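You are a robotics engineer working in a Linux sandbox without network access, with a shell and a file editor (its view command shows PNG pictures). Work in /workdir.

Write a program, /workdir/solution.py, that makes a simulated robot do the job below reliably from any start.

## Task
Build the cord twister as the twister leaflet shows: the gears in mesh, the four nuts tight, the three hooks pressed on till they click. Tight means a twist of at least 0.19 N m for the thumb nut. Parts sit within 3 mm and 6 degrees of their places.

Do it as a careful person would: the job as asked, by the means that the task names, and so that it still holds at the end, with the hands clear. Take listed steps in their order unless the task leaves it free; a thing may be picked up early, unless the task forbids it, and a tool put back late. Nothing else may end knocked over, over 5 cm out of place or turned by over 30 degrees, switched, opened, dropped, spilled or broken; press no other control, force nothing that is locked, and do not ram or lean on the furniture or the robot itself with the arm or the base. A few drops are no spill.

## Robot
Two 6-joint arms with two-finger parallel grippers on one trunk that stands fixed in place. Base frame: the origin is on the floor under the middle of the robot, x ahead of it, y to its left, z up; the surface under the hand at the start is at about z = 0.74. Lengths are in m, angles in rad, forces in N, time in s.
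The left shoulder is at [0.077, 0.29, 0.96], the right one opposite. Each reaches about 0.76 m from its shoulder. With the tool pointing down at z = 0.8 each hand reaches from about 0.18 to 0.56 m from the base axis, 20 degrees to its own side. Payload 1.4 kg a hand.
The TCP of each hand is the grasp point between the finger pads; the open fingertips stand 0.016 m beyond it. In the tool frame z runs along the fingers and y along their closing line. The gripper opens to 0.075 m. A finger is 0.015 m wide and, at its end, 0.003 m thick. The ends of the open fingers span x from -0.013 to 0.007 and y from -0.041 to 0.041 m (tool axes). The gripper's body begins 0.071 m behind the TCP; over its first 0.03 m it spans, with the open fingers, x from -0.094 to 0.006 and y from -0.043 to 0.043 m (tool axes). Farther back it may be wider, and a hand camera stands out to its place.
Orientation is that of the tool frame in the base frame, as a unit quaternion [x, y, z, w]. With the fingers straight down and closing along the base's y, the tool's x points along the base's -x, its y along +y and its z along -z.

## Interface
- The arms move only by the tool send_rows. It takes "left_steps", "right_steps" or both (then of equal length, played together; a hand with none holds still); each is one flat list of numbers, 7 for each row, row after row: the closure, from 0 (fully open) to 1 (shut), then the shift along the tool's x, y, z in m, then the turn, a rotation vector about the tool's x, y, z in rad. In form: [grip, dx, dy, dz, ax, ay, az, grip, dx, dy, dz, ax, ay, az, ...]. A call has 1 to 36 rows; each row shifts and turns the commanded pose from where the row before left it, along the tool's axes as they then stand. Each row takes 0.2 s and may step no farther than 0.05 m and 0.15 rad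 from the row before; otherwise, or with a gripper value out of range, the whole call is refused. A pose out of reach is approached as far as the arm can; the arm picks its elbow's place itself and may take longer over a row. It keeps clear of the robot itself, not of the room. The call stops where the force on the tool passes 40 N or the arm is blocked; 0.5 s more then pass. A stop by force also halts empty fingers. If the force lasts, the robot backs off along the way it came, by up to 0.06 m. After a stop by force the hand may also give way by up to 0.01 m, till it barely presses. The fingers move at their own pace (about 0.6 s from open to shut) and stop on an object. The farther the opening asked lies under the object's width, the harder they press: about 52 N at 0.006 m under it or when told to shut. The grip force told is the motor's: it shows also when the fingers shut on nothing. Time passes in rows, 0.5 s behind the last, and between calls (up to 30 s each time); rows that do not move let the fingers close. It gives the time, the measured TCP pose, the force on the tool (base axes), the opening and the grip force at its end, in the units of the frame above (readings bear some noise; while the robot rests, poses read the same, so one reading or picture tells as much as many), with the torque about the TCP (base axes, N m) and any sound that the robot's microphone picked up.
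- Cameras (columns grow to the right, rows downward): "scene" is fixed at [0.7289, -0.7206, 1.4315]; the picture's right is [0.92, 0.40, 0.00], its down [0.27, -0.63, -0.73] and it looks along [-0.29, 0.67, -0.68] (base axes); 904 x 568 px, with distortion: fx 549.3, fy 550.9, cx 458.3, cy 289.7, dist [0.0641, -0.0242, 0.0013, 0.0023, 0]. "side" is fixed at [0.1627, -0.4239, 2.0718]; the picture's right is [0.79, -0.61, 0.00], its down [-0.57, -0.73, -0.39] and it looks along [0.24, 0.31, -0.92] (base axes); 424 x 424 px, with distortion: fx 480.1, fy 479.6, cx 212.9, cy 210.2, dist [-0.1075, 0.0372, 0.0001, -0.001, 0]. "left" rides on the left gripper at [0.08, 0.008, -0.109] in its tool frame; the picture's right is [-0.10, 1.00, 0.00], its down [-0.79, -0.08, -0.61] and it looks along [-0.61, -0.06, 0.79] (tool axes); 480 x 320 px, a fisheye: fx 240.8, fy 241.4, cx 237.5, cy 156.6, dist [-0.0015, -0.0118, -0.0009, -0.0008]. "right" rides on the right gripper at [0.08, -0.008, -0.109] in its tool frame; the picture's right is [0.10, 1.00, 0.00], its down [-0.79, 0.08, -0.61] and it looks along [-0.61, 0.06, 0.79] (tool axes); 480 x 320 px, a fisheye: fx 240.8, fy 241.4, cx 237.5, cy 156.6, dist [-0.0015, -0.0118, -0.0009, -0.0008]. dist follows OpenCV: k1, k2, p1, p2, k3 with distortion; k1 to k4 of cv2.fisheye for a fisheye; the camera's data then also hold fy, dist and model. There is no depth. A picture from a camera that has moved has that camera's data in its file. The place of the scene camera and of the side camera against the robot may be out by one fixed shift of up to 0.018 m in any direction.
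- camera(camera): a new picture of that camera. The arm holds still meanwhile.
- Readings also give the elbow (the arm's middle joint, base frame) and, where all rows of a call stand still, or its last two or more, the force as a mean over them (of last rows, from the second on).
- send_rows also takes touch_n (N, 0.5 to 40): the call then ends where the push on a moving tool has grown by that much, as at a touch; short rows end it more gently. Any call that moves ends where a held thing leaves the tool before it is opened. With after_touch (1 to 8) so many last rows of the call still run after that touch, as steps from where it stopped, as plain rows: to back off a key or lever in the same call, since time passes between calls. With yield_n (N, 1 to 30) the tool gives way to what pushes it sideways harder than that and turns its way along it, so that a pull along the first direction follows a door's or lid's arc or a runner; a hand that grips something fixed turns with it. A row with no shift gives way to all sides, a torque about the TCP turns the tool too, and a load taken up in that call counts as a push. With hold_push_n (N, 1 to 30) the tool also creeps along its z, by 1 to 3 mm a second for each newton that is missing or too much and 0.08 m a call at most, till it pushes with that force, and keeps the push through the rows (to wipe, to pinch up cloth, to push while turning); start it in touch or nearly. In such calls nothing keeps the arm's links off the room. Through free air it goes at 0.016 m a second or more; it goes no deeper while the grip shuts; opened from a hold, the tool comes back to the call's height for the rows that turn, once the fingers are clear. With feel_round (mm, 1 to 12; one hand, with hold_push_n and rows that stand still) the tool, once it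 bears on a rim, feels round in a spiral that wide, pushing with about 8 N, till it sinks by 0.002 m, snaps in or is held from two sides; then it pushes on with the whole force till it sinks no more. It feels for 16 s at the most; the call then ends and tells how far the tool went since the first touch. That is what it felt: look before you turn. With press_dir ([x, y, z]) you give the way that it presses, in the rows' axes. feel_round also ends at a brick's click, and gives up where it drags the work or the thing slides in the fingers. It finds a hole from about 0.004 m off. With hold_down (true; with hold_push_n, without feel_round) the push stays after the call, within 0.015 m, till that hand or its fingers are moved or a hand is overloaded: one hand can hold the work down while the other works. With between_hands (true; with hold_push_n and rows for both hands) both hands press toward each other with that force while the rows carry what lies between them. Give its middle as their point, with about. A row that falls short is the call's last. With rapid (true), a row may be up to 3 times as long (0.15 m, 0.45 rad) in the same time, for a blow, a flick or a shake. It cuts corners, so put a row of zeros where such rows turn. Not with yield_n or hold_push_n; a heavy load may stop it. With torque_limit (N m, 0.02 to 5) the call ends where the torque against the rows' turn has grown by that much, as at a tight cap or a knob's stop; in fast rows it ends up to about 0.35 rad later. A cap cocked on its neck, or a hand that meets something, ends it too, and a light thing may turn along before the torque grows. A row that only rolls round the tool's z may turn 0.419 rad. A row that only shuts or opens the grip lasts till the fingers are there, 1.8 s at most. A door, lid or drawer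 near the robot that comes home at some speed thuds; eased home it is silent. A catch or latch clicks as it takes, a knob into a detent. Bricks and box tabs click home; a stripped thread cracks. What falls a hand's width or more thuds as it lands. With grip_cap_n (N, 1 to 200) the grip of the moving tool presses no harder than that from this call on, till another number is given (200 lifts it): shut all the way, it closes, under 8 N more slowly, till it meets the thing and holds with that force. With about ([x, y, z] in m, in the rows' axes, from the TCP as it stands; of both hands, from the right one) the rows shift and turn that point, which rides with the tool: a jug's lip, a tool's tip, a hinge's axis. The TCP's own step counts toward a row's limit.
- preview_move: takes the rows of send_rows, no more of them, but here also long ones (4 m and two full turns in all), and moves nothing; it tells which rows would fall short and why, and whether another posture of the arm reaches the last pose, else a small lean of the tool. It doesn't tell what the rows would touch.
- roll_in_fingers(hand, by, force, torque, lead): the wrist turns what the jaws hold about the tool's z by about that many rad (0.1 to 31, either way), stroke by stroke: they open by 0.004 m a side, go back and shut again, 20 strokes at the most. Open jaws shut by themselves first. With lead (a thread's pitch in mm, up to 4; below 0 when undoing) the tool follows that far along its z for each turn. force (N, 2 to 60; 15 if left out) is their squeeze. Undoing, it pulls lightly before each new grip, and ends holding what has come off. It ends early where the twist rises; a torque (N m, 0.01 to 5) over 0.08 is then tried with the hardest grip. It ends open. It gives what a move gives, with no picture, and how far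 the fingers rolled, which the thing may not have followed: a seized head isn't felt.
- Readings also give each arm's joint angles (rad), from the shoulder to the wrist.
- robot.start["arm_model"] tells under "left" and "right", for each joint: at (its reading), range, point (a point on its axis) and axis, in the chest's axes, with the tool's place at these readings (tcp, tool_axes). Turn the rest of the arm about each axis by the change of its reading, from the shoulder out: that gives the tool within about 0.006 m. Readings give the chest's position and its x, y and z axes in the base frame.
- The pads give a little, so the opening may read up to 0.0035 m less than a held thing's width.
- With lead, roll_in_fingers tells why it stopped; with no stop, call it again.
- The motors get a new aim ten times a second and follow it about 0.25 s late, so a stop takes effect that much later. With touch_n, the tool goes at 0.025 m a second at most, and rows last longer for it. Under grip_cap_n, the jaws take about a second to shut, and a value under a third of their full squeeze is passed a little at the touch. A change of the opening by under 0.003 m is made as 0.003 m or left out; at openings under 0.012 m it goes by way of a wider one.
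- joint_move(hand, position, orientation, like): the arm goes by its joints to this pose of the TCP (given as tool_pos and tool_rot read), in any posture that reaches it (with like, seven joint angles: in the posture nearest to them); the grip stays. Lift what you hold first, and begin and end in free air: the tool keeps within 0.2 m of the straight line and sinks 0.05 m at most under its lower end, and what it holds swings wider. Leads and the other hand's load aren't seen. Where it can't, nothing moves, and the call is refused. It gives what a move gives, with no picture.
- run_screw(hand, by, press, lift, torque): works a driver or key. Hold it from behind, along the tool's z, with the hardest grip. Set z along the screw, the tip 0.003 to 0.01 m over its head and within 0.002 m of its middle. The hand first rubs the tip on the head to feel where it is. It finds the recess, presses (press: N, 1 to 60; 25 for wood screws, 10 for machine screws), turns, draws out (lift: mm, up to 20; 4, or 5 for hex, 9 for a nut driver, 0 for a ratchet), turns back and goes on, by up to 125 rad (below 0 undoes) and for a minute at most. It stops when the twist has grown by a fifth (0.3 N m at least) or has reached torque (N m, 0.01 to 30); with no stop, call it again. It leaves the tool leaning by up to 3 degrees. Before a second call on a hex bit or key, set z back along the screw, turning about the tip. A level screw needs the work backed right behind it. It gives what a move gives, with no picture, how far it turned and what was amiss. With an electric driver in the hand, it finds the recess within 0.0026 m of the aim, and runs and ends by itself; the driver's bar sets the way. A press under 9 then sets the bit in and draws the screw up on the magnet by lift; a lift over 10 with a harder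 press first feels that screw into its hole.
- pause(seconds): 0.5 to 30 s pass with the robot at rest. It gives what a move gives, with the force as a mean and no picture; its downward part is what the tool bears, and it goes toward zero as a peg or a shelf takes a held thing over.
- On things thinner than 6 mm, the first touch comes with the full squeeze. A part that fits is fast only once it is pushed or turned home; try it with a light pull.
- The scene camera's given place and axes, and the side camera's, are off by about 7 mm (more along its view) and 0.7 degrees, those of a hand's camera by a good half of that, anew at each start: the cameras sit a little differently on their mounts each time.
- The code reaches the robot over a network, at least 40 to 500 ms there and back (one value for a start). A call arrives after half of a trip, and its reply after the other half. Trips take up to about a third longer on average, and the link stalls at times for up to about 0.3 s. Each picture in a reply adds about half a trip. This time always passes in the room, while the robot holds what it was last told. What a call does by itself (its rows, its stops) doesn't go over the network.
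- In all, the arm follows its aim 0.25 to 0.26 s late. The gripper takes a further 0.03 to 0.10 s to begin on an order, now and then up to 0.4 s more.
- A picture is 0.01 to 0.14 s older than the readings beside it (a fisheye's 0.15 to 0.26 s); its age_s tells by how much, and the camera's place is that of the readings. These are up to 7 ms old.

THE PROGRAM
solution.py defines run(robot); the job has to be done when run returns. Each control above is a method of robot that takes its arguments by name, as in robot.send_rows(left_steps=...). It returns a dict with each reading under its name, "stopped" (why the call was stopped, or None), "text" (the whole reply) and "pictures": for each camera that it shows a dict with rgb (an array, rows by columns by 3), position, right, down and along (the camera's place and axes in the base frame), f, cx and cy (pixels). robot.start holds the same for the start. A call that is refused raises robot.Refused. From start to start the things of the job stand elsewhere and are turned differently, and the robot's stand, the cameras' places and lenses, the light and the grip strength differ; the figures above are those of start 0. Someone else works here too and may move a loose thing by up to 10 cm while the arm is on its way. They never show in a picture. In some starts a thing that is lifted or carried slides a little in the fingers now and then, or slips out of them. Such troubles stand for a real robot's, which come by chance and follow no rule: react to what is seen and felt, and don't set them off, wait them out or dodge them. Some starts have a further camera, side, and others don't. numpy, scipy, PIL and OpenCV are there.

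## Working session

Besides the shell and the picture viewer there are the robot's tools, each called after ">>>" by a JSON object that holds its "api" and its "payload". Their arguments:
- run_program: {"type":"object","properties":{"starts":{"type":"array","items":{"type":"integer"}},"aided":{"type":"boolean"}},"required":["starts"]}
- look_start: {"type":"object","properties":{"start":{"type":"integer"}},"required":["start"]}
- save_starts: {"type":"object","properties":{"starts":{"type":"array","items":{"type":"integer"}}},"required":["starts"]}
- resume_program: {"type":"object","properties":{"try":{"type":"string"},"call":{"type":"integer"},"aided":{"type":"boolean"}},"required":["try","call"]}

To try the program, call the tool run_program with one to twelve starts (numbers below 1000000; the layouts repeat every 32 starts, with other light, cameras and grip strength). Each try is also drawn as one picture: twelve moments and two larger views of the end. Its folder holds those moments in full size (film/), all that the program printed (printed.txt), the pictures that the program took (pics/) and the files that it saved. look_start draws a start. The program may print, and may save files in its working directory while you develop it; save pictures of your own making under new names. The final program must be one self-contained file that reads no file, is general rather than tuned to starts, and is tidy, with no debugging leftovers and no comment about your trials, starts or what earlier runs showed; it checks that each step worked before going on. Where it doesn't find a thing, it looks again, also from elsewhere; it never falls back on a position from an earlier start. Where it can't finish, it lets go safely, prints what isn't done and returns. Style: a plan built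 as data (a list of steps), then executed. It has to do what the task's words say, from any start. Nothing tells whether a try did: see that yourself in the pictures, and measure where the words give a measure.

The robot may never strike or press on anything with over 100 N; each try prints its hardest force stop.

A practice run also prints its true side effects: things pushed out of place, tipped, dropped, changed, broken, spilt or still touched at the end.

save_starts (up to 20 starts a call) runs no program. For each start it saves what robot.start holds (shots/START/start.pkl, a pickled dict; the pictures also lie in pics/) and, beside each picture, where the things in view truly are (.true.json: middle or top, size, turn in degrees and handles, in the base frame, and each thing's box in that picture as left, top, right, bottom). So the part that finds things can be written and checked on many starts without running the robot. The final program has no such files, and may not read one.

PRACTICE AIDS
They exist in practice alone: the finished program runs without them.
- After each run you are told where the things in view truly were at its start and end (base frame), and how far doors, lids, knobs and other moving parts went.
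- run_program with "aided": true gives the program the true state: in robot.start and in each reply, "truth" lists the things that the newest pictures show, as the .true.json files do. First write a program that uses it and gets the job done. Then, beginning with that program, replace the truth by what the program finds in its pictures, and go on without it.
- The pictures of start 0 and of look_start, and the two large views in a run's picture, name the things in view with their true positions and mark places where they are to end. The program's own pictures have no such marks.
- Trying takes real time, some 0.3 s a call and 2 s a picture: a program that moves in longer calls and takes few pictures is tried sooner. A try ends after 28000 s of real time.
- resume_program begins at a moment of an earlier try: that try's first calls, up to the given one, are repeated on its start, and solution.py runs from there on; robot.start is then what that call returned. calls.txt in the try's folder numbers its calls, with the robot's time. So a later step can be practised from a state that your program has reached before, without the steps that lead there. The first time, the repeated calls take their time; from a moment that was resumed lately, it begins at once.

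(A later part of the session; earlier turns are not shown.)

```bash
cd /workdir && cat src/e_vision.py src/f_hand.py
```

```text
# ---------------------------------------------------------------- pictures

# How many pixels white spreads into black in a picture.
BLOOM = 0.7


class Shot:
    """One picture with its lens, the camera's pose and the bodies of the hand that took it."""

    def __init__(self, picture):
        self.rgb = np.asarray(picture["rgb"])
        self.focal = np.array([picture["f"], picture.get("fy", picture["f"])], float)
        self.centre = np.array([picture["cx"], picture["cy"]], float)
        self.lens = np.array(picture.get("dist", np.zeros(5)), float)
        self.fisheye = picture.get("model") == "fisheye"
        axes = np.array([picture["right"], picture["down"], picture["along"]], float).T
        self.told = pose(Rotation.from_matrix(axes).as_matrix(), picture["position"])
        self.frame, self.blockers = self.told, []
        self.prepare()

    def prepare(self):
        self.image = cv2.GaussianBlur(self.rgb.astype(np.float32), (0, 0), 0.7)
        across, down = (cv2.Sobel(self.image, cv2.CV_32F, *order, scale=1 / 8) for order in ((1, 0), (0, 1)))
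        xx, xy, yy = (across * across).sum(2), (across * down).sum(2), (down * down).sum(2)
        self.grain = np.sqrt(np.median(xx + yy))
        self.slant = np.dstack([xx - yy, 2 * xy]) / (xx + yy + (3 + 2 * self.grain) ** 2)[..., None]

    @property
    def eye(self):
        return self.frame[:3, 3]

    def from_tool(self):
        """The same shot in the axes of its tool."""
        shot, back = copy.copy(self), inverse(self.tool)
        shot.frame, shot.blockers = back @ self.frame, [Body(b.shape, back @ b.frame) for b in self.blockers]
        return shot

    def pixels(self, points):
        local = (np.asarray(points) - self.eye) @ self.frame[:3, :3]
        x, y, z = np.moveaxis(local, -1, 0)
        k = self.lens
        if self.fisheye:
            radius = np.hypot(x, y) + 1e-12
            angle = np.arctan2(radius, z)
            square = np.minimum(angle * angle, 2)
            gain = angle * (1 + square * (k[0] + square * (k[1] + square * (k[2] + square * k[3])))) / radius
            return np.stack([x * gain, y * gain], -1) * self.focal + self.centre
        x, y = x / np.maximum(z, 1e-3), y / np.maximum(z, 1e-3)
        square = np.minimum(x * x + y * y, 1.5)
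        gain = 1 + square * (k[0] + square * (k[1] + square * k[4]))
        return np.stack([x * gain + 2 * k[2] * x * y + k[3] * (square + 2 * x * x),
                         y * gain + 2 * k[3] * x * y + k[2] * (square + 2 * y * y)], -1) * self.focal + self.centre

    def rays(self, pixels):
        matrix = np.array([[self.focal[0], 0, self.centre[0]], [0, self.focal[1], self.centre[1]], [0, 0, 1]])
        straighten = cv2.fisheye.undistortPoints if self.fisheye else cv2.undistortPoints
        flat = straighten(np.array(pixels, float).reshape(-1, 1, 2), matrix, self.lens).reshape(-1, 2)
        return unit(np.c_[flat, np.ones(len(flat))]) @ self.frame[:3, :3].T

    def on_level(self, pixels, z):
        rays = self.rays(pixels)
        return self.eye + rays * ((z - self.eye[2]) / np.minimum(rays[:, 2], -0.02))[:, None]

    def shows(self, points, others=(), grown=-0.2 * MM):
        """Which points are inside the picture and behind neither the hand nor the other bodies."""
        pixels = self.pixels(points)
        seen = ((pixels > 3) & (pixels < np.array(self.rgb.shape[1::-1]) - 4)).all(1)
        if self.fisheye:
            seen &= np.linalg.norm((pixels - self.centre) / self.focal, axis=1) < 1
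        for body, margin in [(b, 1.5 * MM) for b in self.blockers] + [(b, grown) for b in others]:
            if seen.any():
                rays, centre = points[seen] - self.eye, body.middle - self.eye
                along = np.clip(rays @ centre / (rays * rays).sum(1), 0, 1)
                near = np.linalg.norm(along[:, None] * rays - centre, axis=1) < body.shape.radius + 2 * abs(margin)
                if near.any():
                    near = np.flatnonzero(seen)[near]
                    seen[near] = ~body.hides(self.eye, points[near], grown=margin)
        return seen

    def sample(self, pixels, image=None, smooth=cv2.INTER_LINEAR):
        image = self.image if image is None else image
        pixels = np.asarray(pixels, np.float32)
        flat = pixels.reshape(-1, 1, 2) if pixels.ndim < 3 else pixels
        values = cv2.remap(image, flat, None, smooth, borderMode=cv2.BORDER_REPLICATE)
        return values.reshape(pixels.shape[:-1] + image.shape[2:])

    def outline(self, body, others=()):
        """The body's visible edge points, their pixels and edge normals, and the share in view."""
        eye = apply(inverse(body.frame), self.eye)
        local, directions = body.shape.edges(eye)
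        facing = ~body.shape.hides(eye, local)
        local, directions = local[facing], directions[facing]
        seen = self.shows(apply(body.frame, local), others)
        local, directions = local[seen], directions[seen]
        pixels = self.pixels(apply(body.frame, local))
        along = unit(self.pixels(apply(body.frame, local + 1e-4 * directions)) - pixels)
        return local, pixels, np.c_[-along[:, 1], along[:, 0]], seen.mean()

    def agreement(self, pixels, normals):
        """Per edge point, from 1 on an edge that runs the right way to -1 on one that runs across."""
        double = np.c_[normals[:, 0] ** 2 - normals[:, 1] ** 2, 2 * normals[:, 0] * normals[:, 1]]
        return (self.sample(pixels, self.slant) * double).sum(-1)

    def nearest_edges(self, pixels, normals, sigma):
        """Offsets to the likeliest edge along each normal, and how much each one counts."""
        steps = np.arange(-np.ceil(2.5 * sigma) - 0.5, np.ceil(2.5 * sigma) + 0.51, 0.5)
        lines = pixels[:, None] + steps[:, None] * normals[:, None]
        along = np.c_[normals[:, 1], -normals[:, 0]][:, None]
        colour = sum(self.sample(lines + k * along, smooth=cv2.INTER_CUBIC) for k in (-1, 0, 1)) / 3
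        slope, steps = np.linalg.norm(colour[:, 2:] - colour[:, :-2], axis=2), steps[1:-1]
        peak = (slope[:, 1:-1] >= slope[:, :-2]) & (slope[:, 1:-1] > slope[:, 2:])
        score = peak * np.minimum(slope[:, 1:-1], 25) * np.exp(-0.5 * (steps[1:-1] / sigma) ** 2)
        row, best = np.arange(len(pixels)), score.argmax(1) + 1
        before, top, after = slope[row, best - 1], slope[row, best], slope[row, best + 1]
        offsets = steps[best] + np.clip(0.25 * (before - after) / np.minimum(before - 2 * top + after, -1e-6), -1, 1)
        behind, ahead = (colour[row, np.clip(best + 1 + k, 0, len(steps) + 1)].mean(1) + 5 for k in (-3, 3))
        offsets = offsets + BLOOM * (ahead - behind) / (ahead + behind)
        return offsets, (score.max(1) > 0) * np.clip((top - 1 - self.grain) / 8, 0, 1)

    def hits(self, pixels, normals):
        """Per edge point, how well it lies on an edge of the picture (0 to 1)."""
        offsets, weights = self.nearest_edges(pixels, normals, 1.0)
        straight = self.agreement(pixels + offsets[:, None] * normals, normals)
        return weights * np.exp(-(offsets / 1.1) ** 2) * np.clip(straight * 2, 0, 1)

    def support(self, body, others):
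        """How well the points of the body's outline lie on edges, what each of them counts, and the share in view."""
        _, pixels, normals, share = self.outline(body, others)
        if len(pixels) < 8:
            return np.zeros(1), np.full(1, 1e-9), 0.0
        _, cell, crowd = np.unique(np.round(pixels / 3) @ [1, 1000], return_inverse=True, return_counts=True)
        return self.hits(pixels, normals), 1 / crowd[cell], share

    def match(self, body, others=()):
        """How well the body's outline lies on edges of the picture (0 to 1), and the share in view."""
        hits, weights, share = self.support(body, others)
        return float(np.average(hits, weights=weights)), share

    def evidence(self, body, others=()):
        """How much of the body's outline the picture confirms, less a little for the rest."""
        hits, weights, _ = self.support(body, others)
        return float((hits - 0.15) @ weights)

    def slide(self, body, others=()):
        """The body's frame, moved across the line of sight within its doubt to where it fits best, and that fit."""
        _, pixels, normals, _ = self.outline(body, others)
        if len(pixels) < 8:
            return body.frame, 0.0
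        middle = body.middle
        _, gain = jacobian(lambda step: self.pixels(middle + step), np.zeros(3))
        blur = gain @ body.doubt[:3, :3] @ gain.T + 0.01 * np.eye(2)
        reach = np.minimum(np.ceil(3 * np.sqrt(np.diag(blur) + 1)), 30)
        thin = slice(None, None, 1 + len(pixels) // 120)
        best = np.zeros(2)
        for xs, ys in ([np.arange(-r, r + 1, 2.0) for r in reach], [(-1, 0, 1)] * 2):
            shifts = best + np.stack(grid(xs, ys), -1)
            score = self.agreement(pixels[thin] + shifts[:, None], normals[thin]).mean(1)
            score -= 0.012 * (shifts @ np.linalg.inv(blur + np.eye(2)) * shifts).sum(1)
            best = shifts[score.argmax()]
        return shifted(body.frame, body.doubt[:3, :3] @ gain.T @ np.linalg.solve(blur, best)), float(score.max())


def fit(body, shots, others=(), start=None, sigmas=(2.5, 1.8, 1.3, 1.0, 1.0), noise=1.2):
    """The body's pose and doubt after matching its edges in the shots, weighed against what was known."""
    moved = Body(body.shape, body.frame if start is None else start)
    known = np.linalg.inv(body.doubt)
    normal = known
    for sigma in sigmas:
        found = []
        for shot in shots:
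            local, pixels, normals, _ = shot.outline(moved, others)
            if len(local) >= 8:
                offsets, weights = shot.nearest_edges(pixels, normals, sigma)
                targets = pixels + offsets[:, None] * normals
                weights = weights * np.clip(0.3 + 1.5 * shot.agreement(targets, normals), 0.05, 1)
                found.append((shot, local, normals, targets, weights))
        for _ in range(2):
            normal, pull = known, known @ difference(moved.frame, body.frame)
            for shot, local, normals, targets, weights in found:
                points = apply(moved.frame, local)
                miss, slope = jacobian(lambda s: ((shot.pixels(points + s) - targets) * normals).sum(1), np.zeros(3))
                slope = np.c_[slope, np.cross(points - moved.frame[:3, 3], slope)]
                weights = weights / (1 + (miss / (0.5 * sigma)) ** 2) / noise ** 2
                normal, pull = normal + slope.T @ (weights[:, None] * slope), pull + slope.T @ (weights * miss)
            moved.frame = nudged(moved.frame, -np.linalg.solve(normal, pull))
    moved.doubt = np.linalg.inv(normal)
    return moved


def track(body, shot, others=()):
    """Follows a body into a new shot. Gives the body, how well it matches, and the share in view."""
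    tries = [fit(body, [shot], others, start) for start in (body.frame, shot.slide(body, others)[0])]
    scores = [shot.match(found, others) for found in tries]
    best = int(scores[1][0] > scores[0][0] + 0.02)
    return tries[best], *scores[best]


# ---------------------------------------------------------------- hand

FINGER_BACK = np.array([(-7.2, 0, 16), (-17.7, 0, 5), (-27.2, 0, -10), (-36.6, 0, -25), (-46.9, 0, -40)])
FINGER_OUTSIDE = np.array([(6.3, 2.3, 16), (6.8, 4.2, 3), (6.7, 6.6, -10), (8.4, 9.4, -22), (8.6, 14.7, -35),
                           (9.0, 20.3, -50)])
# Cross sections of a finger: z, then from and to in x, then its thickness.
FINGER_CUTS = np.array([(16, -7, 6.5, 3), (3, -17, 7, 4.8), (-10, -27, 7, 7.2), (-22, -35, 8, 10), (-40, -49, 9, 18),
                        (-55, -72, 9, 25), (-71, -94, 9, 27)])
OPENING = 75 * MM
# Under load the links bend on by this share of what the joints give, which the readings do not show.
FLEX = 0.1
# The springs of the joints, in N m per rad.
SPRINGS = np.array([200, 550, 200, 12, 12, 12.0])
IDLE_HAND = Shape(hulls=[box((-110, -50, -290), (20, 50, 16)), box((0, -25, -130), (100, 25, -90))])


def hand_shape(width):
    """Fingers and palm, as they block the hand camera's view."""
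    hulls = [box((-94, -46, -105), (9, 46, -66))]
    for side, (a, b) in itertools.product((1, -1), ((0, 2), (2, 3), (3, 6))):
        hulls.append([(x, side * (width / MM / 2 + y), z) for z, back, front, thick in FINGER_CUTS[[a, b]]
                      for x in (back, front) for y in (0.6, thick)])
    return Shape(hulls=hulls)


@functools.lru_cache(maxsize=64)
def hand_balls(width):
    """Balls (x, y, z, radius) that fill the fingers, the palm and the wrist."""
    balls = []
    for z in (14.5, 11, 7, 3, -2, -7, -13, -20, -28, -38, -49, -61):
        back, front, thick = (np.interp(-z, -FINGER_CUTS[:, 0], FINGER_CUTS[:, k]) for k in (1, 2, 3))
        radius = thick / 2
        count = int(np.ceil((front - back - thick) / max(3.5, 1.3 * radius))) + 1
        balls += [(x, side * (width / MM / 2 + radius), z, radius)
                  for x in np.linspace(back + radius, front - radius, count) for side in (1, -1)]
    balls += [(x, y, -78, 17) for x in np.linspace(-80, -16, 4) for y in np.linspace(-34, 34, 5)]
    balls += [(-4, y, z, 10) for y in np.linspace(-36, 36, 9) for z in (-69, -86)]
    balls += [(-44, 0, z, 36) for z in (-120, -150, -180)] + [(-44, 0, -225, 48), (-95, 0, -168, 40)]
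    return np.array(balls) * MM


def camera_balls(camera):
    """Balls that fill the hand camera and its rod."""
    lens = camera[:3, 3] / MM
    housing = lens - 4 * camera[:3, 2]
    balls = [(*(housing + camera[:3, :3] @ corner), 8) for corner in box((-6, -6, -6), (6, 6, 6))]
    balls += [(*(lens + share * (np.array([-44, 0, -112]) - lens)), 6) for share in np.linspace(0.12, 0.75, 9)]
    return np.array(balls) * MM


class Hand:
    """Moves one arm. Its public poses are true ones; the motors' readings differ by the joint offsets."""

    def __init__(self, robot, side):
        start = robot.start
        self.robot, self.side = robot, side
        self.arm = Arm(start["arm_model"][side], np.array(start["chest position"]))
        self.told_mount = inverse(self.arm.start) @ Shot(start["pictures"][side]).told
        self.mount, self.offsets, self.stand = self.told_mount, np.zeros(6), np.zeros(3)
        self.command = self.arm.start
        self.gap, self.load, self.part, self.exit = OPENING, None, None, None
        self.tried, self.clicked = [], False
        self.note(start)

    def note(self, reply):
        self.reply = reply
        self.reading = pose(Rotation.from_quat(reply[self.side + "_tool_rot"]).as_matrix(),
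                            reply[self.side + "_tool_pos"])
        self.width = reply[self.side + "_grip_width"]
        self.clicked |= "snap" in reply["text"]
        self.force, self.torque = (np.array(reply[self.side + name]) for name in ("_contact_force", "_ft_torque"))

    def true(self, reading):
        return self.frame_at(self.arm.joints(reading))

    def joints(self, frame):
        return self.arm.joints(shifted(frame, -self.stand)) - self.offsets

    def frame_at(self, joints):
        return shifted(self.arm.forward(joints + self.offsets), self.stand)

    def margin(self, frame):
        return self.arm.margin(self.joints(frame))

    def balls(self, width, load=None):
        """Balls that fill the hand and the load, a body in the tool's axes."""
        balls = np.vstack([hand_balls(width), camera_balls(self.mount)])
        if load is None:
            return balls
        skin = apply(load.frame, np.vstack([load.shape.bulk.skin, load.shape.marks[::8, :3]]))
        return np.vstack([balls, np.c_[skin, np.zeros(len(skin))]])

    def staleness(self, frames):
        """A cost for poses like those at which something has gone wrong before."""
        cost = np.zeros(len(frames))
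        for old in self.tried:
            apart = np.linalg.norm(frames[:, :3, 3] - old[:3, 3], axis=1) / (30 * MM)
            askew = np.linalg.norm(frames[:, :3, :3] - old[:3, :3], axis=(1, 2)) / 0.7
            cost += 3 * np.clip(1 - np.maximum(apart, askew) ** 2, 0, 1)
        return cost

    def bodies(self):
        """Bodies around the hand and its forearm as they stand."""
        wrist, elbow = apply(self.aim, -self.arm.reach), np.array(self.reply[self.side + "_elbow"])
        limb = Shape(hulls=[np.vstack([box(end / MM - 50, end / MM + 50) for end in (wrist, elbow)])])
        return [Body(IDLE_HAND, self.aim), Body(limb, pose())]

    def held(self):
        """The load as a body in the room, if there is one."""
        return [Body(self.load.shape, self.frame @ self.load.frame)] if self.load else []

    def within_reach(self, frame):
        return self.frame_at(np.clip(self.joints(frame), self.arm.low, self.arm.high))

    @property
    def frame(self):
        joints = self.arm.joints(self.reading)
        return self.frame_at(joints + FLEX * (joints - self.arm.joints(self.command)))

    @property
    def aim(self):
        return self.true(self.command)

    def rows(self, frames, gaps, stride, twist):
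        """Rows that take the command through the frames, none longer than stride or twist. The robot reads 4 decimals."""
        rows, command = [], self.command
        joints = np.clip(self.joints(np.array(frames)), self.arm.low, self.arm.high)
        for target, gap in zip(self.arm.forward(joints), gaps):
            step = difference(target, command)
            count = int(np.ceil(max(np.linalg.norm(step[:3]) / stride, np.linalg.norm(step[3:]) / twist, 1e-9)))
            for left in range(count, 0, -1):
                shift, spin = np.round(difference(target, command).reshape(2, 3) @ command[:3, :3] / left, 4).tolist()
                command = command @ pose(turn(spin), shift)
                rows.append(([float(np.clip(1 - gap / OPENING, 0, 1)), *shift, *spin], command))
        return rows

    def play(self, frames, gaps=None, rest=0, stride=0.045, twist=0.14, **options):
        """Commands the frames in turn and rests for some rows. Gives why it stopped early, if it did."""
        frames = list(frames) + [frames[-1]] * rest
        gaps = list(np.broadcast_to(self.gap if gaps is None else gaps, len(frames) - rest))
        rows = self.rows(frames, gaps + gaps[-1:] * rest, stride, twist)
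        for first in range(0, len(rows), 36):
            chunk = rows[first:first + 36]
            reply = self.robot.send_rows(**{self.side + "_steps": [x for row, _ in chunk for x in row]}, **options)
            self.note(reply)
            self.command, self.gap = chunk[-1][1], (1 - chunk[-1][0][0]) * OPENING
            if reply["stopped"] or "out of reach" in reply["text"]:
                self.command = self.reading
                return reply["stopped"] or "out of reach"
        return None

    def go(self, frames, rest=0, **options):
        """Moves through free air."""
        stopped = self.play(frames, rest=rest, **options)
        if stopped:
            raise Trouble(f"the {self.side} hand was stopped: {stopped}")

    def settle(self, target, within=0.5 * MM, tries=4):
        """Corrects for the joints' friction till the hand is at the target."""
        for _ in range(tries):
            miss = difference(target, self.frame)
            if np.linalg.norm(miss[:3]) < within and np.linalg.norm(miss[3:]) < 12 * within:
                break
            self.go([nudged(self.aim, 0.75 * miss)], rest=2)

    def anchor(self):
        """Makes the command known, by a move of the joints to the nearest pose with some reach to spare."""
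        goal = self.arm.forward(np.clip(self.arm.joints(self.reading), self.arm.low + 0.05, self.arm.high - 0.05))
        like = np.maximum(self.reply[self.side + "_joint angles"], [-9, -9, -9, self.arm.low[2] + 0.1, -9, -9, -9])
        self.note(self.robot.joint_move(hand=self.side, position=goal[:3, 3].tolist(), like=like.tolist(),
                                        orientation=Rotation.from_matrix(goal[:3, :3]).as_quat().tolist()))
        self.command = goal

    def lower(self, bottom, step=2.5 * MM, line=None):
        """Lowers the hand down to the height bottom, and tells whether it was held up before.

        While the hand is above the pose line, its load is steered to pass where that pose has it.
        """
        free = None
        while self.frame[2, 3] > bottom:
            before, aim = self.frame[2, 3], shifted(self.aim, -step * UP)
            if free is not None and line is not None and before > line[2, 3]:
                load = self.load.frame
                gains = [0.7, 0.7, 0, 0, 0, 0.6 * (self.load.shape.radius > 60 * MM)]
                aim = nudged(aim @ load, gains * difference(line @ load, self.frame @ load)) @ inverse(load)
            self.go([aim], rest=2, stride=5 * MM)
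            state = np.array([self.frame[2, 3] - self.aim[2, 3], self.force[2]])
            free = state if free is None else free
            lag, push = state - free
            if lag > 5 * MM or push > 4 or (lag > 2 * MM and push > 1.5 and before - self.frame[2, 3] < 0.4 * step):
                return True
        return False

    def press(self, pushes, floor):
        """Presses the load down with these forces in turn, keeping it upright, till it clicks or gets to the floor."""
        start = self.frame
        origin = (start @ self.load.frame)[:3, 3]
        for push in pushes:
            mouth, joints = (self.frame @ self.load.frame)[:3, 3], self.joints(self.frame)
            if self.clicked or self.frame[2, 3] < floor or np.linalg.norm((mouth - origin)[:2]) > 6 * MM:
                break
            _, slope = jacobian(lambda step: (self.frame_at(joints + step) @ self.load.frame)[:3, 3], np.zeros(6))
            give, aside = slope.T / SPRINGS[:, None], 0.6 * self.force * [1, 1, 0]
            aside = aside / max(1, np.linalg.norm(slope @ give @ aside) / (2 * MM))
            aim = self.frame_at(self.joints(self.aim) + give @ (aside - 0.8 * (push - self.force[2]) * UP))
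            aim = shifted(aim, 0.4 * (origin - mouth) * [1, 1, 0])
            aim = swung(aim, mouth, 0.7 * difference(start, self.frame)[3:])
            if self.play([aim], rest=2, stride=0.01, twist=0.04):
                break
        self.ease()

    def ease(self):
        """Stops pressing."""
        self.go([self.frame], rest=2, stride=0.01, twist=0.04)

    def withdraw(self):
        """Goes straight back to where the hand last was in free air."""
        if self.exit is not None:
            self.go([self.exit], rest=3, stride=8 * MM, twist=0.05)
            self.exit = None

    def set_gap(self, gap, **options):
        self.go([self.aim], gaps=gap, **options)

    def look(self):
        shot = Shot(self.robot.camera(camera=self.side)["pictures"][self.side])
        shot.hand, shot.width, shot.reading = self, self.width, shot.told @ inverse(self.told_mount)
        self.place_shot(shot)
        return shot

    def place_shot(self, shot):
        shot.tool = self.true(shot.reading)
        shot.frame = shot.tool @ self.mount
        shot.blockers = [Body(hand_shape(shot.width), shot.tool)]


def find_mount(hand, shots):
    """The camera's true place on the hand, and its doubt, from the outline of the dark fingers."""
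    def outline(shot, mount):
        shot.frame = mount
        marks, inward = [], []
        for side in (1, -1):
            for line, way in ((FINGER_BACK, side), (FINGER_OUTSIDE, -side)):
                if line is FINGER_OUTSIDE or shot.width > 30 * MM:
                    marks.append(path_marks((line + (0, shot.width / MM / 2 + 0.6, 0)) * (1, side, 1), 2.5))
                    inward += [way] * len(marks[-1])
        points, directions = np.vstack(marks)[:, :3] * MM, np.vstack(marks)[:, 3:]
        pixels = shot.pixels(points)
        along = unit(shot.pixels(points + 1e-4 * directions) - pixels)
        normals = np.c_[-along[:, 1], along[:, 0]]
        return points, pixels, normals * (np.sign(normals[:, 0]) * inward)[:, None]

    def darkening(shot, pixels, normals, half):
        return (shot.sample(pixels - half * normals) - shot.sample(pixels + half * normals)).mean(-1)

    shifts = np.stack(grid(np.arange(-24, 25.0), np.arange(-24, 25.0)), -1)
    score = 0
    for shot in shots:
        _, pixels, normals = outline(shot, hand.told_mount)
        score = score + darkening(shot, pixels + shifts[:, None], normals, 3).clip(-30, 30).mean(1)
    sideways = -shifts[score.argmax()] / shots[0].focal * np.linalg.norm(hand.told_mount[:3, 3])
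    mount = shifted(hand.told_mount, hand.told_mount[:3, :2] @ sideways)
    known = np.linalg.inv(spread(4 * MM, 0.35 * DEG))
    for sigma in (5, 4, 3, 2, 1.5, 1, 1):
        normal, pull = known, known @ difference(mount, hand.told_mount)
        for shot in shots:
            points, pixels, normals = outline(shot, mount)
            steps = np.arange(-2 * sigma, 2 * sigma + 0.01, 0.1)
            contrast = darkening(shot, pixels + steps[:, None, None] * normals, normals, 0.8)
            best = (contrast * np.exp(-0.1 * (steps / sigma) ** 2)[:, None]).argmax(0)
            targets = pixels + steps[best, None] * normals

            def misses(step):
                shot.frame = nudged(mount, step)
                return ((shot.pixels(points) - targets) * normals).sum(1)

            miss, slope = jacobian(misses, np.zeros(6))
            weights = np.clip(contrast.max(0) / 12 - 0.2, 0, 1) / (1 + (miss / (0.6 * sigma)) ** 2) / len(shots)
            normal, pull = normal + slope.T @ (weights[:, None] * slope), pull + slope.T @ (weights * miss)
        mount = nudged(mount, -np.linalg.solve(normal, pull))
    return mount, np.linalg.inv(normal)
```

```bash
cd /workdir && cat src/g_space.py src/h_calibrate.py src/i_grasp.py
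```

```text
# ---------------------------------------------------------------- free space

def between(start, goal, count):
    return nudged(start, np.linspace(0, 1, count + 1)[:, None] * difference(goal, start))


def lengths(path, place, spin):
    """The lengths of a path's pieces, in units of place metres or spin radians, whichever is more."""
    steps = difference(path[1:], path[:-1])
    return np.maximum(np.linalg.norm(steps[:, :3], axis=1) / place, np.linalg.norm(steps[:, 3:], axis=1) / spin)


def clearance(balls, frames, bodies):
    """For each frame, the least gap between the balls that ride on it and the bodies."""
    points = apply(frames, balls[:, :3])
    low, high = points.min((0, 1)), points.max((0, 1))
    least = np.full(len(frames), 0.05)
    for body in bodies:
        if np.linalg.norm(body.middle - np.clip(body.middle, low, high)) < body.shape.radius + 0.1:
            near = body.distance(frames[:, :3, 3], 0.35) < 0.35
            gaps = body.distance(points[near], 0.1) - balls[:, 3]
            least[near] = np.minimum(least[near], gaps.min(1, initial=1))
    return least


def route(hand, start, goal, bodies, least_level, room=20 * MM):
    """Waypoints from start to goal that keep the hand and its load off the bodies; None if there are none."""
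    balls = hand.balls(max(hand.gap, hand.width), hand.load)

    def allowed(frames):
        return np.clip(hand.joints(frames), hand.arm.low, hand.arm.high)

    def raised(frames, level):
        lift = np.maximum(level - lowest_point(balls, frames), 0)
        return hand.frame_at(allowed(shifted(frames, np.outer(lift, UP))))

    short = np.linalg.norm(goal[:2, 3] - start[:2, 3]) < 40 * MM
    options = []
    for level in [0] * int(short) + list(np.arange(least_level, 0.97, 0.025)):
        first, last = allowed(raised(np.array([start, goal]), level))
        middle = raised(hand.frame_at(np.linspace(first, last, 3 + int(abs(last - first).max() / 0.025))), level)
        rise, sink = (between(a, b, 1 + int(lengths(np.array([a, b]), 8 * MM, 0.04)[0]))
                      for a, b in ((start, middle[0]), (middle[-1], goal)))
        path = np.concatenate([rise[:-1], middle, sink[1:]])
        gaps = clearance(balls, path, bodies)
        way = np.r_[0, np.cumsum(lengths(path, 1, 10))]
        lack = np.minimum(room, np.minimum(gaps[0] + 0.1 * way, gaps[-1] + 0.1 * (way[-1] - way))) - gaps
        if lack.max() < 2 * MM:
            return paced(path, gaps)
        if gaps[len(rise) - 1:].min() > min(gaps[-1], 4 * MM) - 2 * MM:
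            options.append((lack[len(rise) - 1:].max() + 0.02 * level, path, gaps))
    return paced(*min(options, key=lambda option: option[0])[1:]) if options else None


def paced(path, gaps):
    """Waypoints along the path, one for each row: the closer to something, the slower."""
    beats = np.r_[0, np.cumsum(lengths(path, np.clip(gaps[1:], 0.012, 0.043), 0.135))]
    at = np.interp(np.linspace(0, beats[-1], 2 + int(beats[-1])), beats, np.arange(len(path)))[1:]
    piece = np.minimum(at.astype(int), len(path) - 2)
    return nudged(path[piece], (at - piece)[:, None] * difference(path[piece + 1], path[piece]))


def viewpoints(hand, target, distances, rolls=(-80, -40, 0, 40, 80), sides=(0,)):
    """Reachable tool poses that put the target in the camera's view, with the lines of sight and their lengths."""
    sway, tilt, roll, lean, side, distance = grid(*map(np.radians, (range(-60, 61, 15), range(-20, 61, 10), rolls,
                                                                   (14, 21), sides)), distances)
    axes = tool_axes(heading(target - hand.arm.root) + sway, tilt) @ about("z", roll)
    sights = (axes @ unit(np.c_[-np.tan(lean), np.tan(side), np.ones(len(lean))])[..., None])[..., 0]
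    frames = pose(axes, target - distance[:, None] * sights - axes @ hand.mount[:3, 3])
    reached = hand.margin(frames) > 0.08
    return frames[reached], sights[reached], distance[reached]


def view_costs(sights, distances, elevation):
    return distances / 0.07 + abs(np.arcsin(-sights[:, 2]) - elevation) / (14 * DEG)


def lowest_point(balls, frames):
    return (frames[:, 2, 3:] + frames[:, 2, :3] @ balls[:, :3].T - balls[:, 3]).min(1)

# ---------------------------------------------------------------- calibration

def find_base(shot):
    """The base as this shot alone places it, found by its brown bushes on green; None if it is not seen."""
    red, green, blue = np.moveaxis(shot.image, -1, 0)
    brown = ((red - green) / (red + green + blue + 20) > 0.05) & (red > 1.3 * blue)
    plate = (green > 1.08 * red) & (green > 0.92 * blue)
    count, labels, stats, centres = cv2.connectedComponentsWithStats(brown.astype(np.uint8))
    spots = []
    for k in range(1, count):
        if 12 < stats[k, 4] < 1500:
            inner, outer = (cv2.dilate(np.uint8(labels == k), np.ones((n, n), np.uint8)) for n in (5, 9))
            if plate[outer > inner].mean() > 0.4:
                spots.append(centres[k])
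    if len(spots) < 4:
        return None
    spots = shot.on_level(spots, PLATE_LEVEL + 8 * MM)
    found = []
    for centre in spots:
        arms = spots[np.argsort(np.linalg.norm(spots - centre, axis=1))[1:4]] - centre
        star = np.mean(np.exp(3j * heading(arms)))
        if abs(star) > 0.8 and np.all(abs(np.linalg.norm(arms, axis=1) - SHAFT_CIRCLE * MM) < 10 * MM):
            for yaw in np.angle(star) / 3 + np.radians([0, 120, 240]):
                guess = pose(about("z", yaw), [*centre[:2], PLATE_LEVEL])
                rough = Body(BASE, guess, spread(10 * MM, 3 * DEG))
                body = fit(rough, [shot], sigmas=(5, 4, 3, 2, 1.5, 1, 1))
                found.append((shot.match(body)[0], body))
    score, body = max(found, key=lambda entry: entry[0], default=(0, None))
    return body if score > 0.3 else None


def calibrate(hands, views, base):
    """Finds the joint offsets, the camera mounts and the base's pose that agree with all views of the base.

    views holds, for each hand, pairs of a shot and the base's pose and doubt as that shot placed it.
    """
    mounts = [find_mount(hand, [shot for shot, _ in seen]) for hand, seen in zip(hands, views)]
    records = []
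    for hand, seen in zip(hands, views):
        for shot, body in seen:
            hand.place_shot(shot)
            doubt = body.doubt + spread(0.5 * MM, 0.12 * DEG)
            records.append((hand, hand.arm.joints(shot.reading), inverse(shot.frame) @ body.frame,
                            np.linalg.cholesky(np.linalg.inv(doubt)).T))

    def adopt(x):
        for hand, (mount, _), own in zip(hands, mounts, x[4:].reshape(2, 15)):
            hand.offsets, hand.stand, hand.mount = own[:6], own[6:9], nudged(mount, own[9:])
        return nudged(base.frame, [*x[:3], 0, 0, x[3]])

    def view_misses(x):
        frame = adopt(x)
        return np.array([weight @ difference(hand.frame_at(joints) @ hand.mount @ seen, frame)
                         for hand, joints, seen, weight in records])

    arm_doubt = np.diag(np.r_[np.radians([0.6, 0.8, 0.8, 2.5, 2.5, 2.5]), 8 * MM, 2 * MM, 1 * MM] ** 2)
    known = np.linalg.inv(block_diag(np.diag(np.r_[0.1, 0.1, 0.3 * MM, 1] ** 2),
                                     arm_doubt, mounts[0][1], arm_doubt, mounts[1][1]))
    x = np.zeros(len(known))
    for scale in (100, 30, 10, 5, 4, 4):
        misses, slopes = jacobian(view_misses, x)
        weights = 1 / (1 + (misses ** 2).sum(1) / scale ** 2)
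        x = x - np.linalg.solve(known + np.einsum("v,vij,vik->jk", weights, slopes, slopes),
                                known @ x + np.einsum("v,vij,vi->j", weights, slopes, misses))
    return Body(BASE, adopt(x), spread(0.7 * MM, 0.15 * DEG)), np.linalg.norm(view_misses(x), axis=1)


def consensus(bases):
    """The upright pose that most sightings of the base agree on."""
    frames = np.array([body.frame for body in bases])
    yaws = heading(frames[:, :3, 0])
    yaw = yaws[abs(wrap(yaws[:, None] - yaws)).sum(1).argmin()]
    alike = abs(wrap(yaws - yaw)) < 10 * DEG
    place = [*np.median(frames[alike, :2, 3], 0), PLATE_LEVEL]
    return Body(BASE, pose(about("z", yaw + np.median(wrap(yaws[alike] - yaw))), place))

# ---------------------------------------------------------------- grasps

SPARE_GAP = 10 * MM
FLIPPED = about("x", np.pi)


def pad_contact(points):
    """Which points (x, y, z in the tool's axes) lie between the finger pads."""
    x, z = points[..., 0] / MM, points[..., 2] / MM
    return (z < 15.5) & (z > -14) & (x < 6) & (x > np.interp(-z, -FINGER_CUTS[:, 0], FINGER_CUTS[:, 1]) + 1)


class Kind:
    """A kind of part, of which the kit has count.

    It shows on the chart's layer colour, at the height over the bench. holds are the round sections (bottom, top,
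    diameter) that the fingers may pinch. tilts are those at which it lies on a flat top, leans those at which it may
    lean on an edge. rests maps the tilts at which it may be let go to the tilts at which it then lies. teeth is how
    often its outline repeats in a turn, 0 if it is round. meshes tells that its turn matters, and flips that both
    ends are alike. proof is how well its outline has to fit the pictures.
    """

    def __init__(self, name, count, shape, colour, height, holds, tilts, leans=(), rests=(), teeth=0, meshes=False,
                 flips=False, proof=0.43):
        self.name, self.count, self.shape, self.colour, self.height = name, count, shape, colour, height * MM
        self.tilts, self.leans, self.rests = tilts, leans, dict(rests)
        self.teeth, self.meshes, self.flips, self.proof = teeth, meshes, flips, proof
        self.core = np.mean(holds[0][:2]) * MM * UP
        tables = [self.pinches(*np.array(hold) * MM) for hold in holds]
        self.grasps, self.widths, self.flaws = (np.concatenate(column) for column in zip(*tables))

    def pinches(self, bottom, top, width):
        """Tool poses in the part's axes that close along its y, with their widths and what each lacks in hold."""
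        pads = np.array([(-4, 0, 0), (-2, 0, 5), (0, 0, 9), (0, 0, 12.5), (-4, 0, 12.5), (3, 0, 12.5)]) * MM
        heights = np.linspace(bottom + 2 * MM, top - 2 * MM, 2 + int((top - bottom) / (7 * MM)))
        tilt, pad, height = grid(np.radians(np.arange(-180, 180, 5)), np.arange(len(pads)), heights)
        axes = tool_axes(0, tilt)
        grasps = pose(axes, np.outer(height, UP) - (axes @ pads[pad][..., None])[..., 0])
        line = apply(inverse(grasps), np.outer(np.arange(bottom + 0.25 * MM, top, 0.5 * MM), UP))
        errors = 1.5 * MM * np.array([(1, 0, 0), (-1, 0, 0), (0, 0, 1), (0, 0, -1)])
        contact = np.min([pad_contact(line + error).sum(1) for error in errors], 0) * 0.5 * MM
        free = clearance(hand_balls(width + 4 * MM), grasps, [Body(self.shape, pose())])
        good = (contact > 1.9 * MM) & (free > 1.5 * MM)
        ahead = np.min([clearance(hand_balls(width + SPARE_GAP), shifted(grasps, 3 * MM * grasps[:, :3, :3] @ error),
                                  [Body(self.shape, pose())]) for error in unit(errors[:3])], 0)
        flaws = (1.5 * np.clip(1 - contact / (10 * MM), 0, 1) ** 2 + np.array([0, 0, 0.1, 0.5, 1.2, 1.2])[pad]
                 + 0.4 * np.clip(1 - ahead / (2 * MM), 0, 1))
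        return grasps[good], np.full(good.sum(), width), flaws[good]


class Stances:
    """The ways in which the hands can hold a part at any of the given frames, each with a cost.

    The costs first count reach and height alone; check adds the nearness of obstacles.
    """

    def __init__(self, hands, kind, frames, grasps, widths):
        self.hands, self.kind, self.frames = hands, kind, frames
        rise = frames[:, 2, :3] @ grasps[:, :3, :3].transpose(2, 1, 0)
        at, grasp = np.nonzero((rise[2] < -0.15) & (rise[0] < 0.7) & (abs(rise[1]) < 0.55))
        floors = np.minimum(apply(frames, kind.shape.skin)[..., 2].min(1), MAT_LEVEL).clip(TABLE_LEVEL)
        columns = []
        for k, hand in enumerate(hands):
            balls = hand.balls(20 * MM)
            balls = balls[ConvexHull(balls[:, :3]).vertices]
            for piece in np.array_split(np.arange(len(at)), 1 + len(at) // 20000):
                tools = frames[at[piece]] @ grasps[grasp[piece]]
                margin = hand.margin(tools)
                heights = tools[:, 2, 3:] + tools[:, 2, :3] @ balls[:, :3].T - balls[:, 3]
                room = np.minimum(heights.min(1) - TABLE_LEVEL, heights[:, balls[:, 2] > 0].min(1) - floors[at[piece]])
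                good = (margin > 0.02) & (room > LEAST_ROOM)
                tools, piece = tools[good], piece[good]
                cost = (np.clip(1 - margin[good] / 0.4, 0, 1) ** 2 + 0.6 * (1 + tools[:, 2, 2])
                        + 2 * abs(tools[:, 2, 1]) + 0.05 * abs(hand.joints(tools)[:, 5]) + hand.staleness(tools))
                columns.append((np.full(len(piece), k), at[piece], grasp[piece], tools, cost, crowding(room[good])))
        self.hand, self.at, self.grasp, self.tools, self.plain, crowded = map(np.concatenate, zip(*columns))
        self.widths, self.cost = widths[self.grasp], self.plain + crowded
        self.checked, self.ways = np.zeros(len(self.cost), bool), np.tile(UP, (len(self.cost), 1))

    def check(self, chosen, obstacles):
        """Finds the way in and out of the chosen stances, straight up or along the fingers, and their true costs."""
        own = [Body(self.kind.shape, pose())]
        for k, width in set(zip(self.hand[chosen], self.widths[chosen])):
            these = chosen[(self.hand[chosen] == k) & (self.widths[chosen] == width)]
            hand, tools = self.hands[k], self.tools[these]
            balls, bodies = hand.balls(width + SPARE_GAP), obstacles(hand)
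            to_part = inverse(self.frames[self.at[these]])

            def scrapes(ways):
                return np.any([clearance(balls, to_part @ shifted(tools, s * MM * ways), own) < 1.5 * MM
                               for s in (6, 14, 24)], 0)

            ways = np.where(scrapes(UP)[:, None], -tools[:, :3, 2], UP)
            path = [tools, shifted(tools, 15 * MM * UP), shifted(tools, HOVER * ways)]
            room = np.min([clearance(balls, frames, bodies) - extra * MM for frames, extra in zip(path, (0, 1, 3))], 0)
            blocked = (room < LEAST_ROOM) | scrapes(ways) | (hand.margin(path[2]) < 0.01)
            self.cost[these] = np.where(blocked, np.inf, self.plain[these] + crowding(room))
            self.checked[these], self.ways[these] = True, ways


HOVER, LEAST_ROOM = 35 * MM, 1.5 * MM


def crowding(room):
    return 2 * np.clip(1 - room / (6 * MM), 0, 1) ** 2


def spins(frame, start=0.0):
    return frame @ pose(about("z", start + np.radians(np.arange(0, 360, 10))))


def laid_on(shape, axes, spot):
    """The frame with these axes in which the shape stands on the spot."""
    middle, lowest = axes @ shape.middle, (shape.skin @ axes[2]).min()
    return pose(axes, spot - [middle[0], middle[1], lowest])


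def resting_frames(kind, spot):
    """Frames in which the part may be let go on the spot, and a label of the pose that each one ends in."""
    frames, labels = [], []
    for (tilt, rest), sign, yaw in itertools.product(kind.rests.items(), (1, -1), range(0, 360, 20)):
        if tilt or sign > 0:
            frames.append(laid_on(kind.shape, about("z", yaw * DEG) @ about("y", sign * tilt * DEG), spot))
            labels.append((*spot, rest, (yaw + 90 - 90 * sign) % 360 if rest % 180 else 0))
    return frames, labels


class Move:
    """One pick and put: the hand, its pose and way out at either end, and the part's frame at the far end."""

    def __init__(self, part, stances, pick, put, final, cost):
        self.hand, self.width = stances.hands[stances.hand[pick]], stances.widths[pick]
        self.pick, self.put, self.final, self.cost = stances.tools[pick], stances.tools[put], final, cost
        self.pick_way, self.put_way = stances.ways[pick], stances.ways[put]
        self.goal = self.put @ inverse(self.pick) @ part.frame


def plan_move(hands, part, goals, spots, obstacles):
    """The first move of the cheapest chain that takes the part to a goal, setting it down on spots if need be.

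    goals are pairs of a frame and a cost. The search runs over poses of the part and grasps, linked by stances.
    """
    kind, axes = part.kind, part.frame[:3, :3]
    level = np.arctan2(-axes[2, 1], -axes[2, 0]) if abs(axes[2, 2]) < 0.99 else 0.0
    ends = [(frame, cost) for frame, cost in goals] + [(flipped(f, kind), cost) for f, cost in goals if kind.flips]
    frames = [spins(frame, level) for frame in [part.frame] + [frame for frame, _ in ends]]
    extra = np.repeat([0] + [cost for _, cost in ends], 36)
    places = [0] * 36 + [1] * 36 * len(ends)
    phases = list(np.arange(len(places)) % (36 // np.gcd(36, kind.teeth))) if kind.meshes else [0] * len(places)
    names = {}
    for spot in spots:
        resting, labels = resting_frames(kind, spot)
        frames.append(np.array(resting).reshape(-1, 4, 4))
        places += [names.setdefault(label, 2 + len(names)) for label in labels]
    stances = Stances(hands, kind, np.concatenate(frames), kind.grasps, kind.widths)
    padding = np.zeros(len(places) - len(extra), int)
    place, extra, phase = (np.r_[column, padding][stances.at] for column in (places, extra, phases))
    _, grasp = np.unique((phase * 2 + stances.hand) * len(kind.grasps) + stances.grasp, return_inverse=True)
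    flaws = kind.flaws[stances.grasp]

    def least(index, values):
        found = np.full(max(len(names) + 2, index.max(initial=0) + 1), np.inf)
        np.minimum.at(found, index, values)
        return found

    def spread_from(source, leave, arrive):
        """Least costs from the source pose to each stance's pose and grasp."""
        at_pose = np.where(np.arange(len(names) + 2) == source, 0, np.inf)
        for _ in range(4 if spots else 1):
            in_hand = least(grasp, at_pose[place] + leave)
            at_pose = np.minimum(at_pose, least(place, in_hand[grasp] + arrive))
        return at_pose[place], in_hand[grasp]

    for _ in range(200):
        picks = np.where(place == 1, np.inf, stances.cost + flaws + 3 * (place > 1))
        puts = np.where(place == 0, np.inf, stances.cost + extra)
        before_pick, before_put = spread_from(0, picks, puts)
        after_put, after_pick = spread_from(1, puts, picks)
        through = np.minimum(before_pick + picks + after_pick, before_put + puts + after_put)
        best = through.min(initial=np.inf)
        if np.isinf(best):
            return None
        if np.all(stances.checked[through < best + 1e-6]):
            pick = np.where(place == 0, picks + after_pick, np.inf).argmin()
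            put = np.where(grasp == grasp[pick], puts + after_put, np.inf).argmin()
            return Move(part, stances, pick, put, place[put] == 1, best)
        waiting = np.flatnonzero(~stances.checked & np.isfinite(through))
        stances.check(waiting[np.argsort(through[waiting])[:150]], obstacles)
    return None


def flipped(frame, kind):
    return frame @ pose(FLIPPED, 2 * kind.shape.middle[2] * UP)


DRIVE = Kind("drive gear", 1, DRIVE_GEAR, "red", 30, [(43.2, 54.5, 15.8), (54.5, 68, 7.4), (34, 43.2, 53.5)],
             (0, 54, 133), (40, 68, 106, 120), {54: 54, 40: 54, 70: 54}, teeth=20)
PINION = Kind("small gear", 3, SMALL_GEAR, "detail", 16, [(20.8, 32.2, 15.8), (32.2, 50, 7.4)],
              (0, 39, 115), (25, 55, 98, 128), {39: 39, 55: 39}, teeth=12, meshes=True)
SLEEVE = Kind("spacer", 4, SPACER, "dark", 14, [(0, 35.5, 15.8)],
              (0, 90), (74,), {0: 0, 90: 90, 180: 180}, flips=True, proof=0.56)
THUMB_NUT = Kind("thumb nut", 4, NUT, "yellow", 8, [(6, 14, 24.8)],
                 (0, 46, 90, 180), (14, 30, 60, 75, 110, 135, 160),
                 {0: 0, 12: 0, 50: 50, 65: 50, 90: 90, 100: 90, 180: 180}, proof=0.55)
STRAND_HOOK = Kind("hook", 3, HOOK, "detail", 8, [(0, 17, 17.4)],
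                   (0, 90), (55, 73, 107), {0: 0, 12: 0, 90: 90}, teeth=1)
LID = Kind("cover", 1, COVER, "yellow", 12, [(4, 22.5, 21.6)], (0,), teeth=1, meshes=True, proof=0.55)
KINDS = (LID, DRIVE, PINION, THUMB_NUT, SLEEVE, STRAND_HOOK)


class Part(Body):
    """A part of the kit. seat is where it has been fitted, and unsure tells that it may have moved."""

    def __init__(self, kind, frame, doubt):
        super().__init__(kind.shape, frame, doubt)
        self.kind, self.seat, self.unsure = kind, None, False
```

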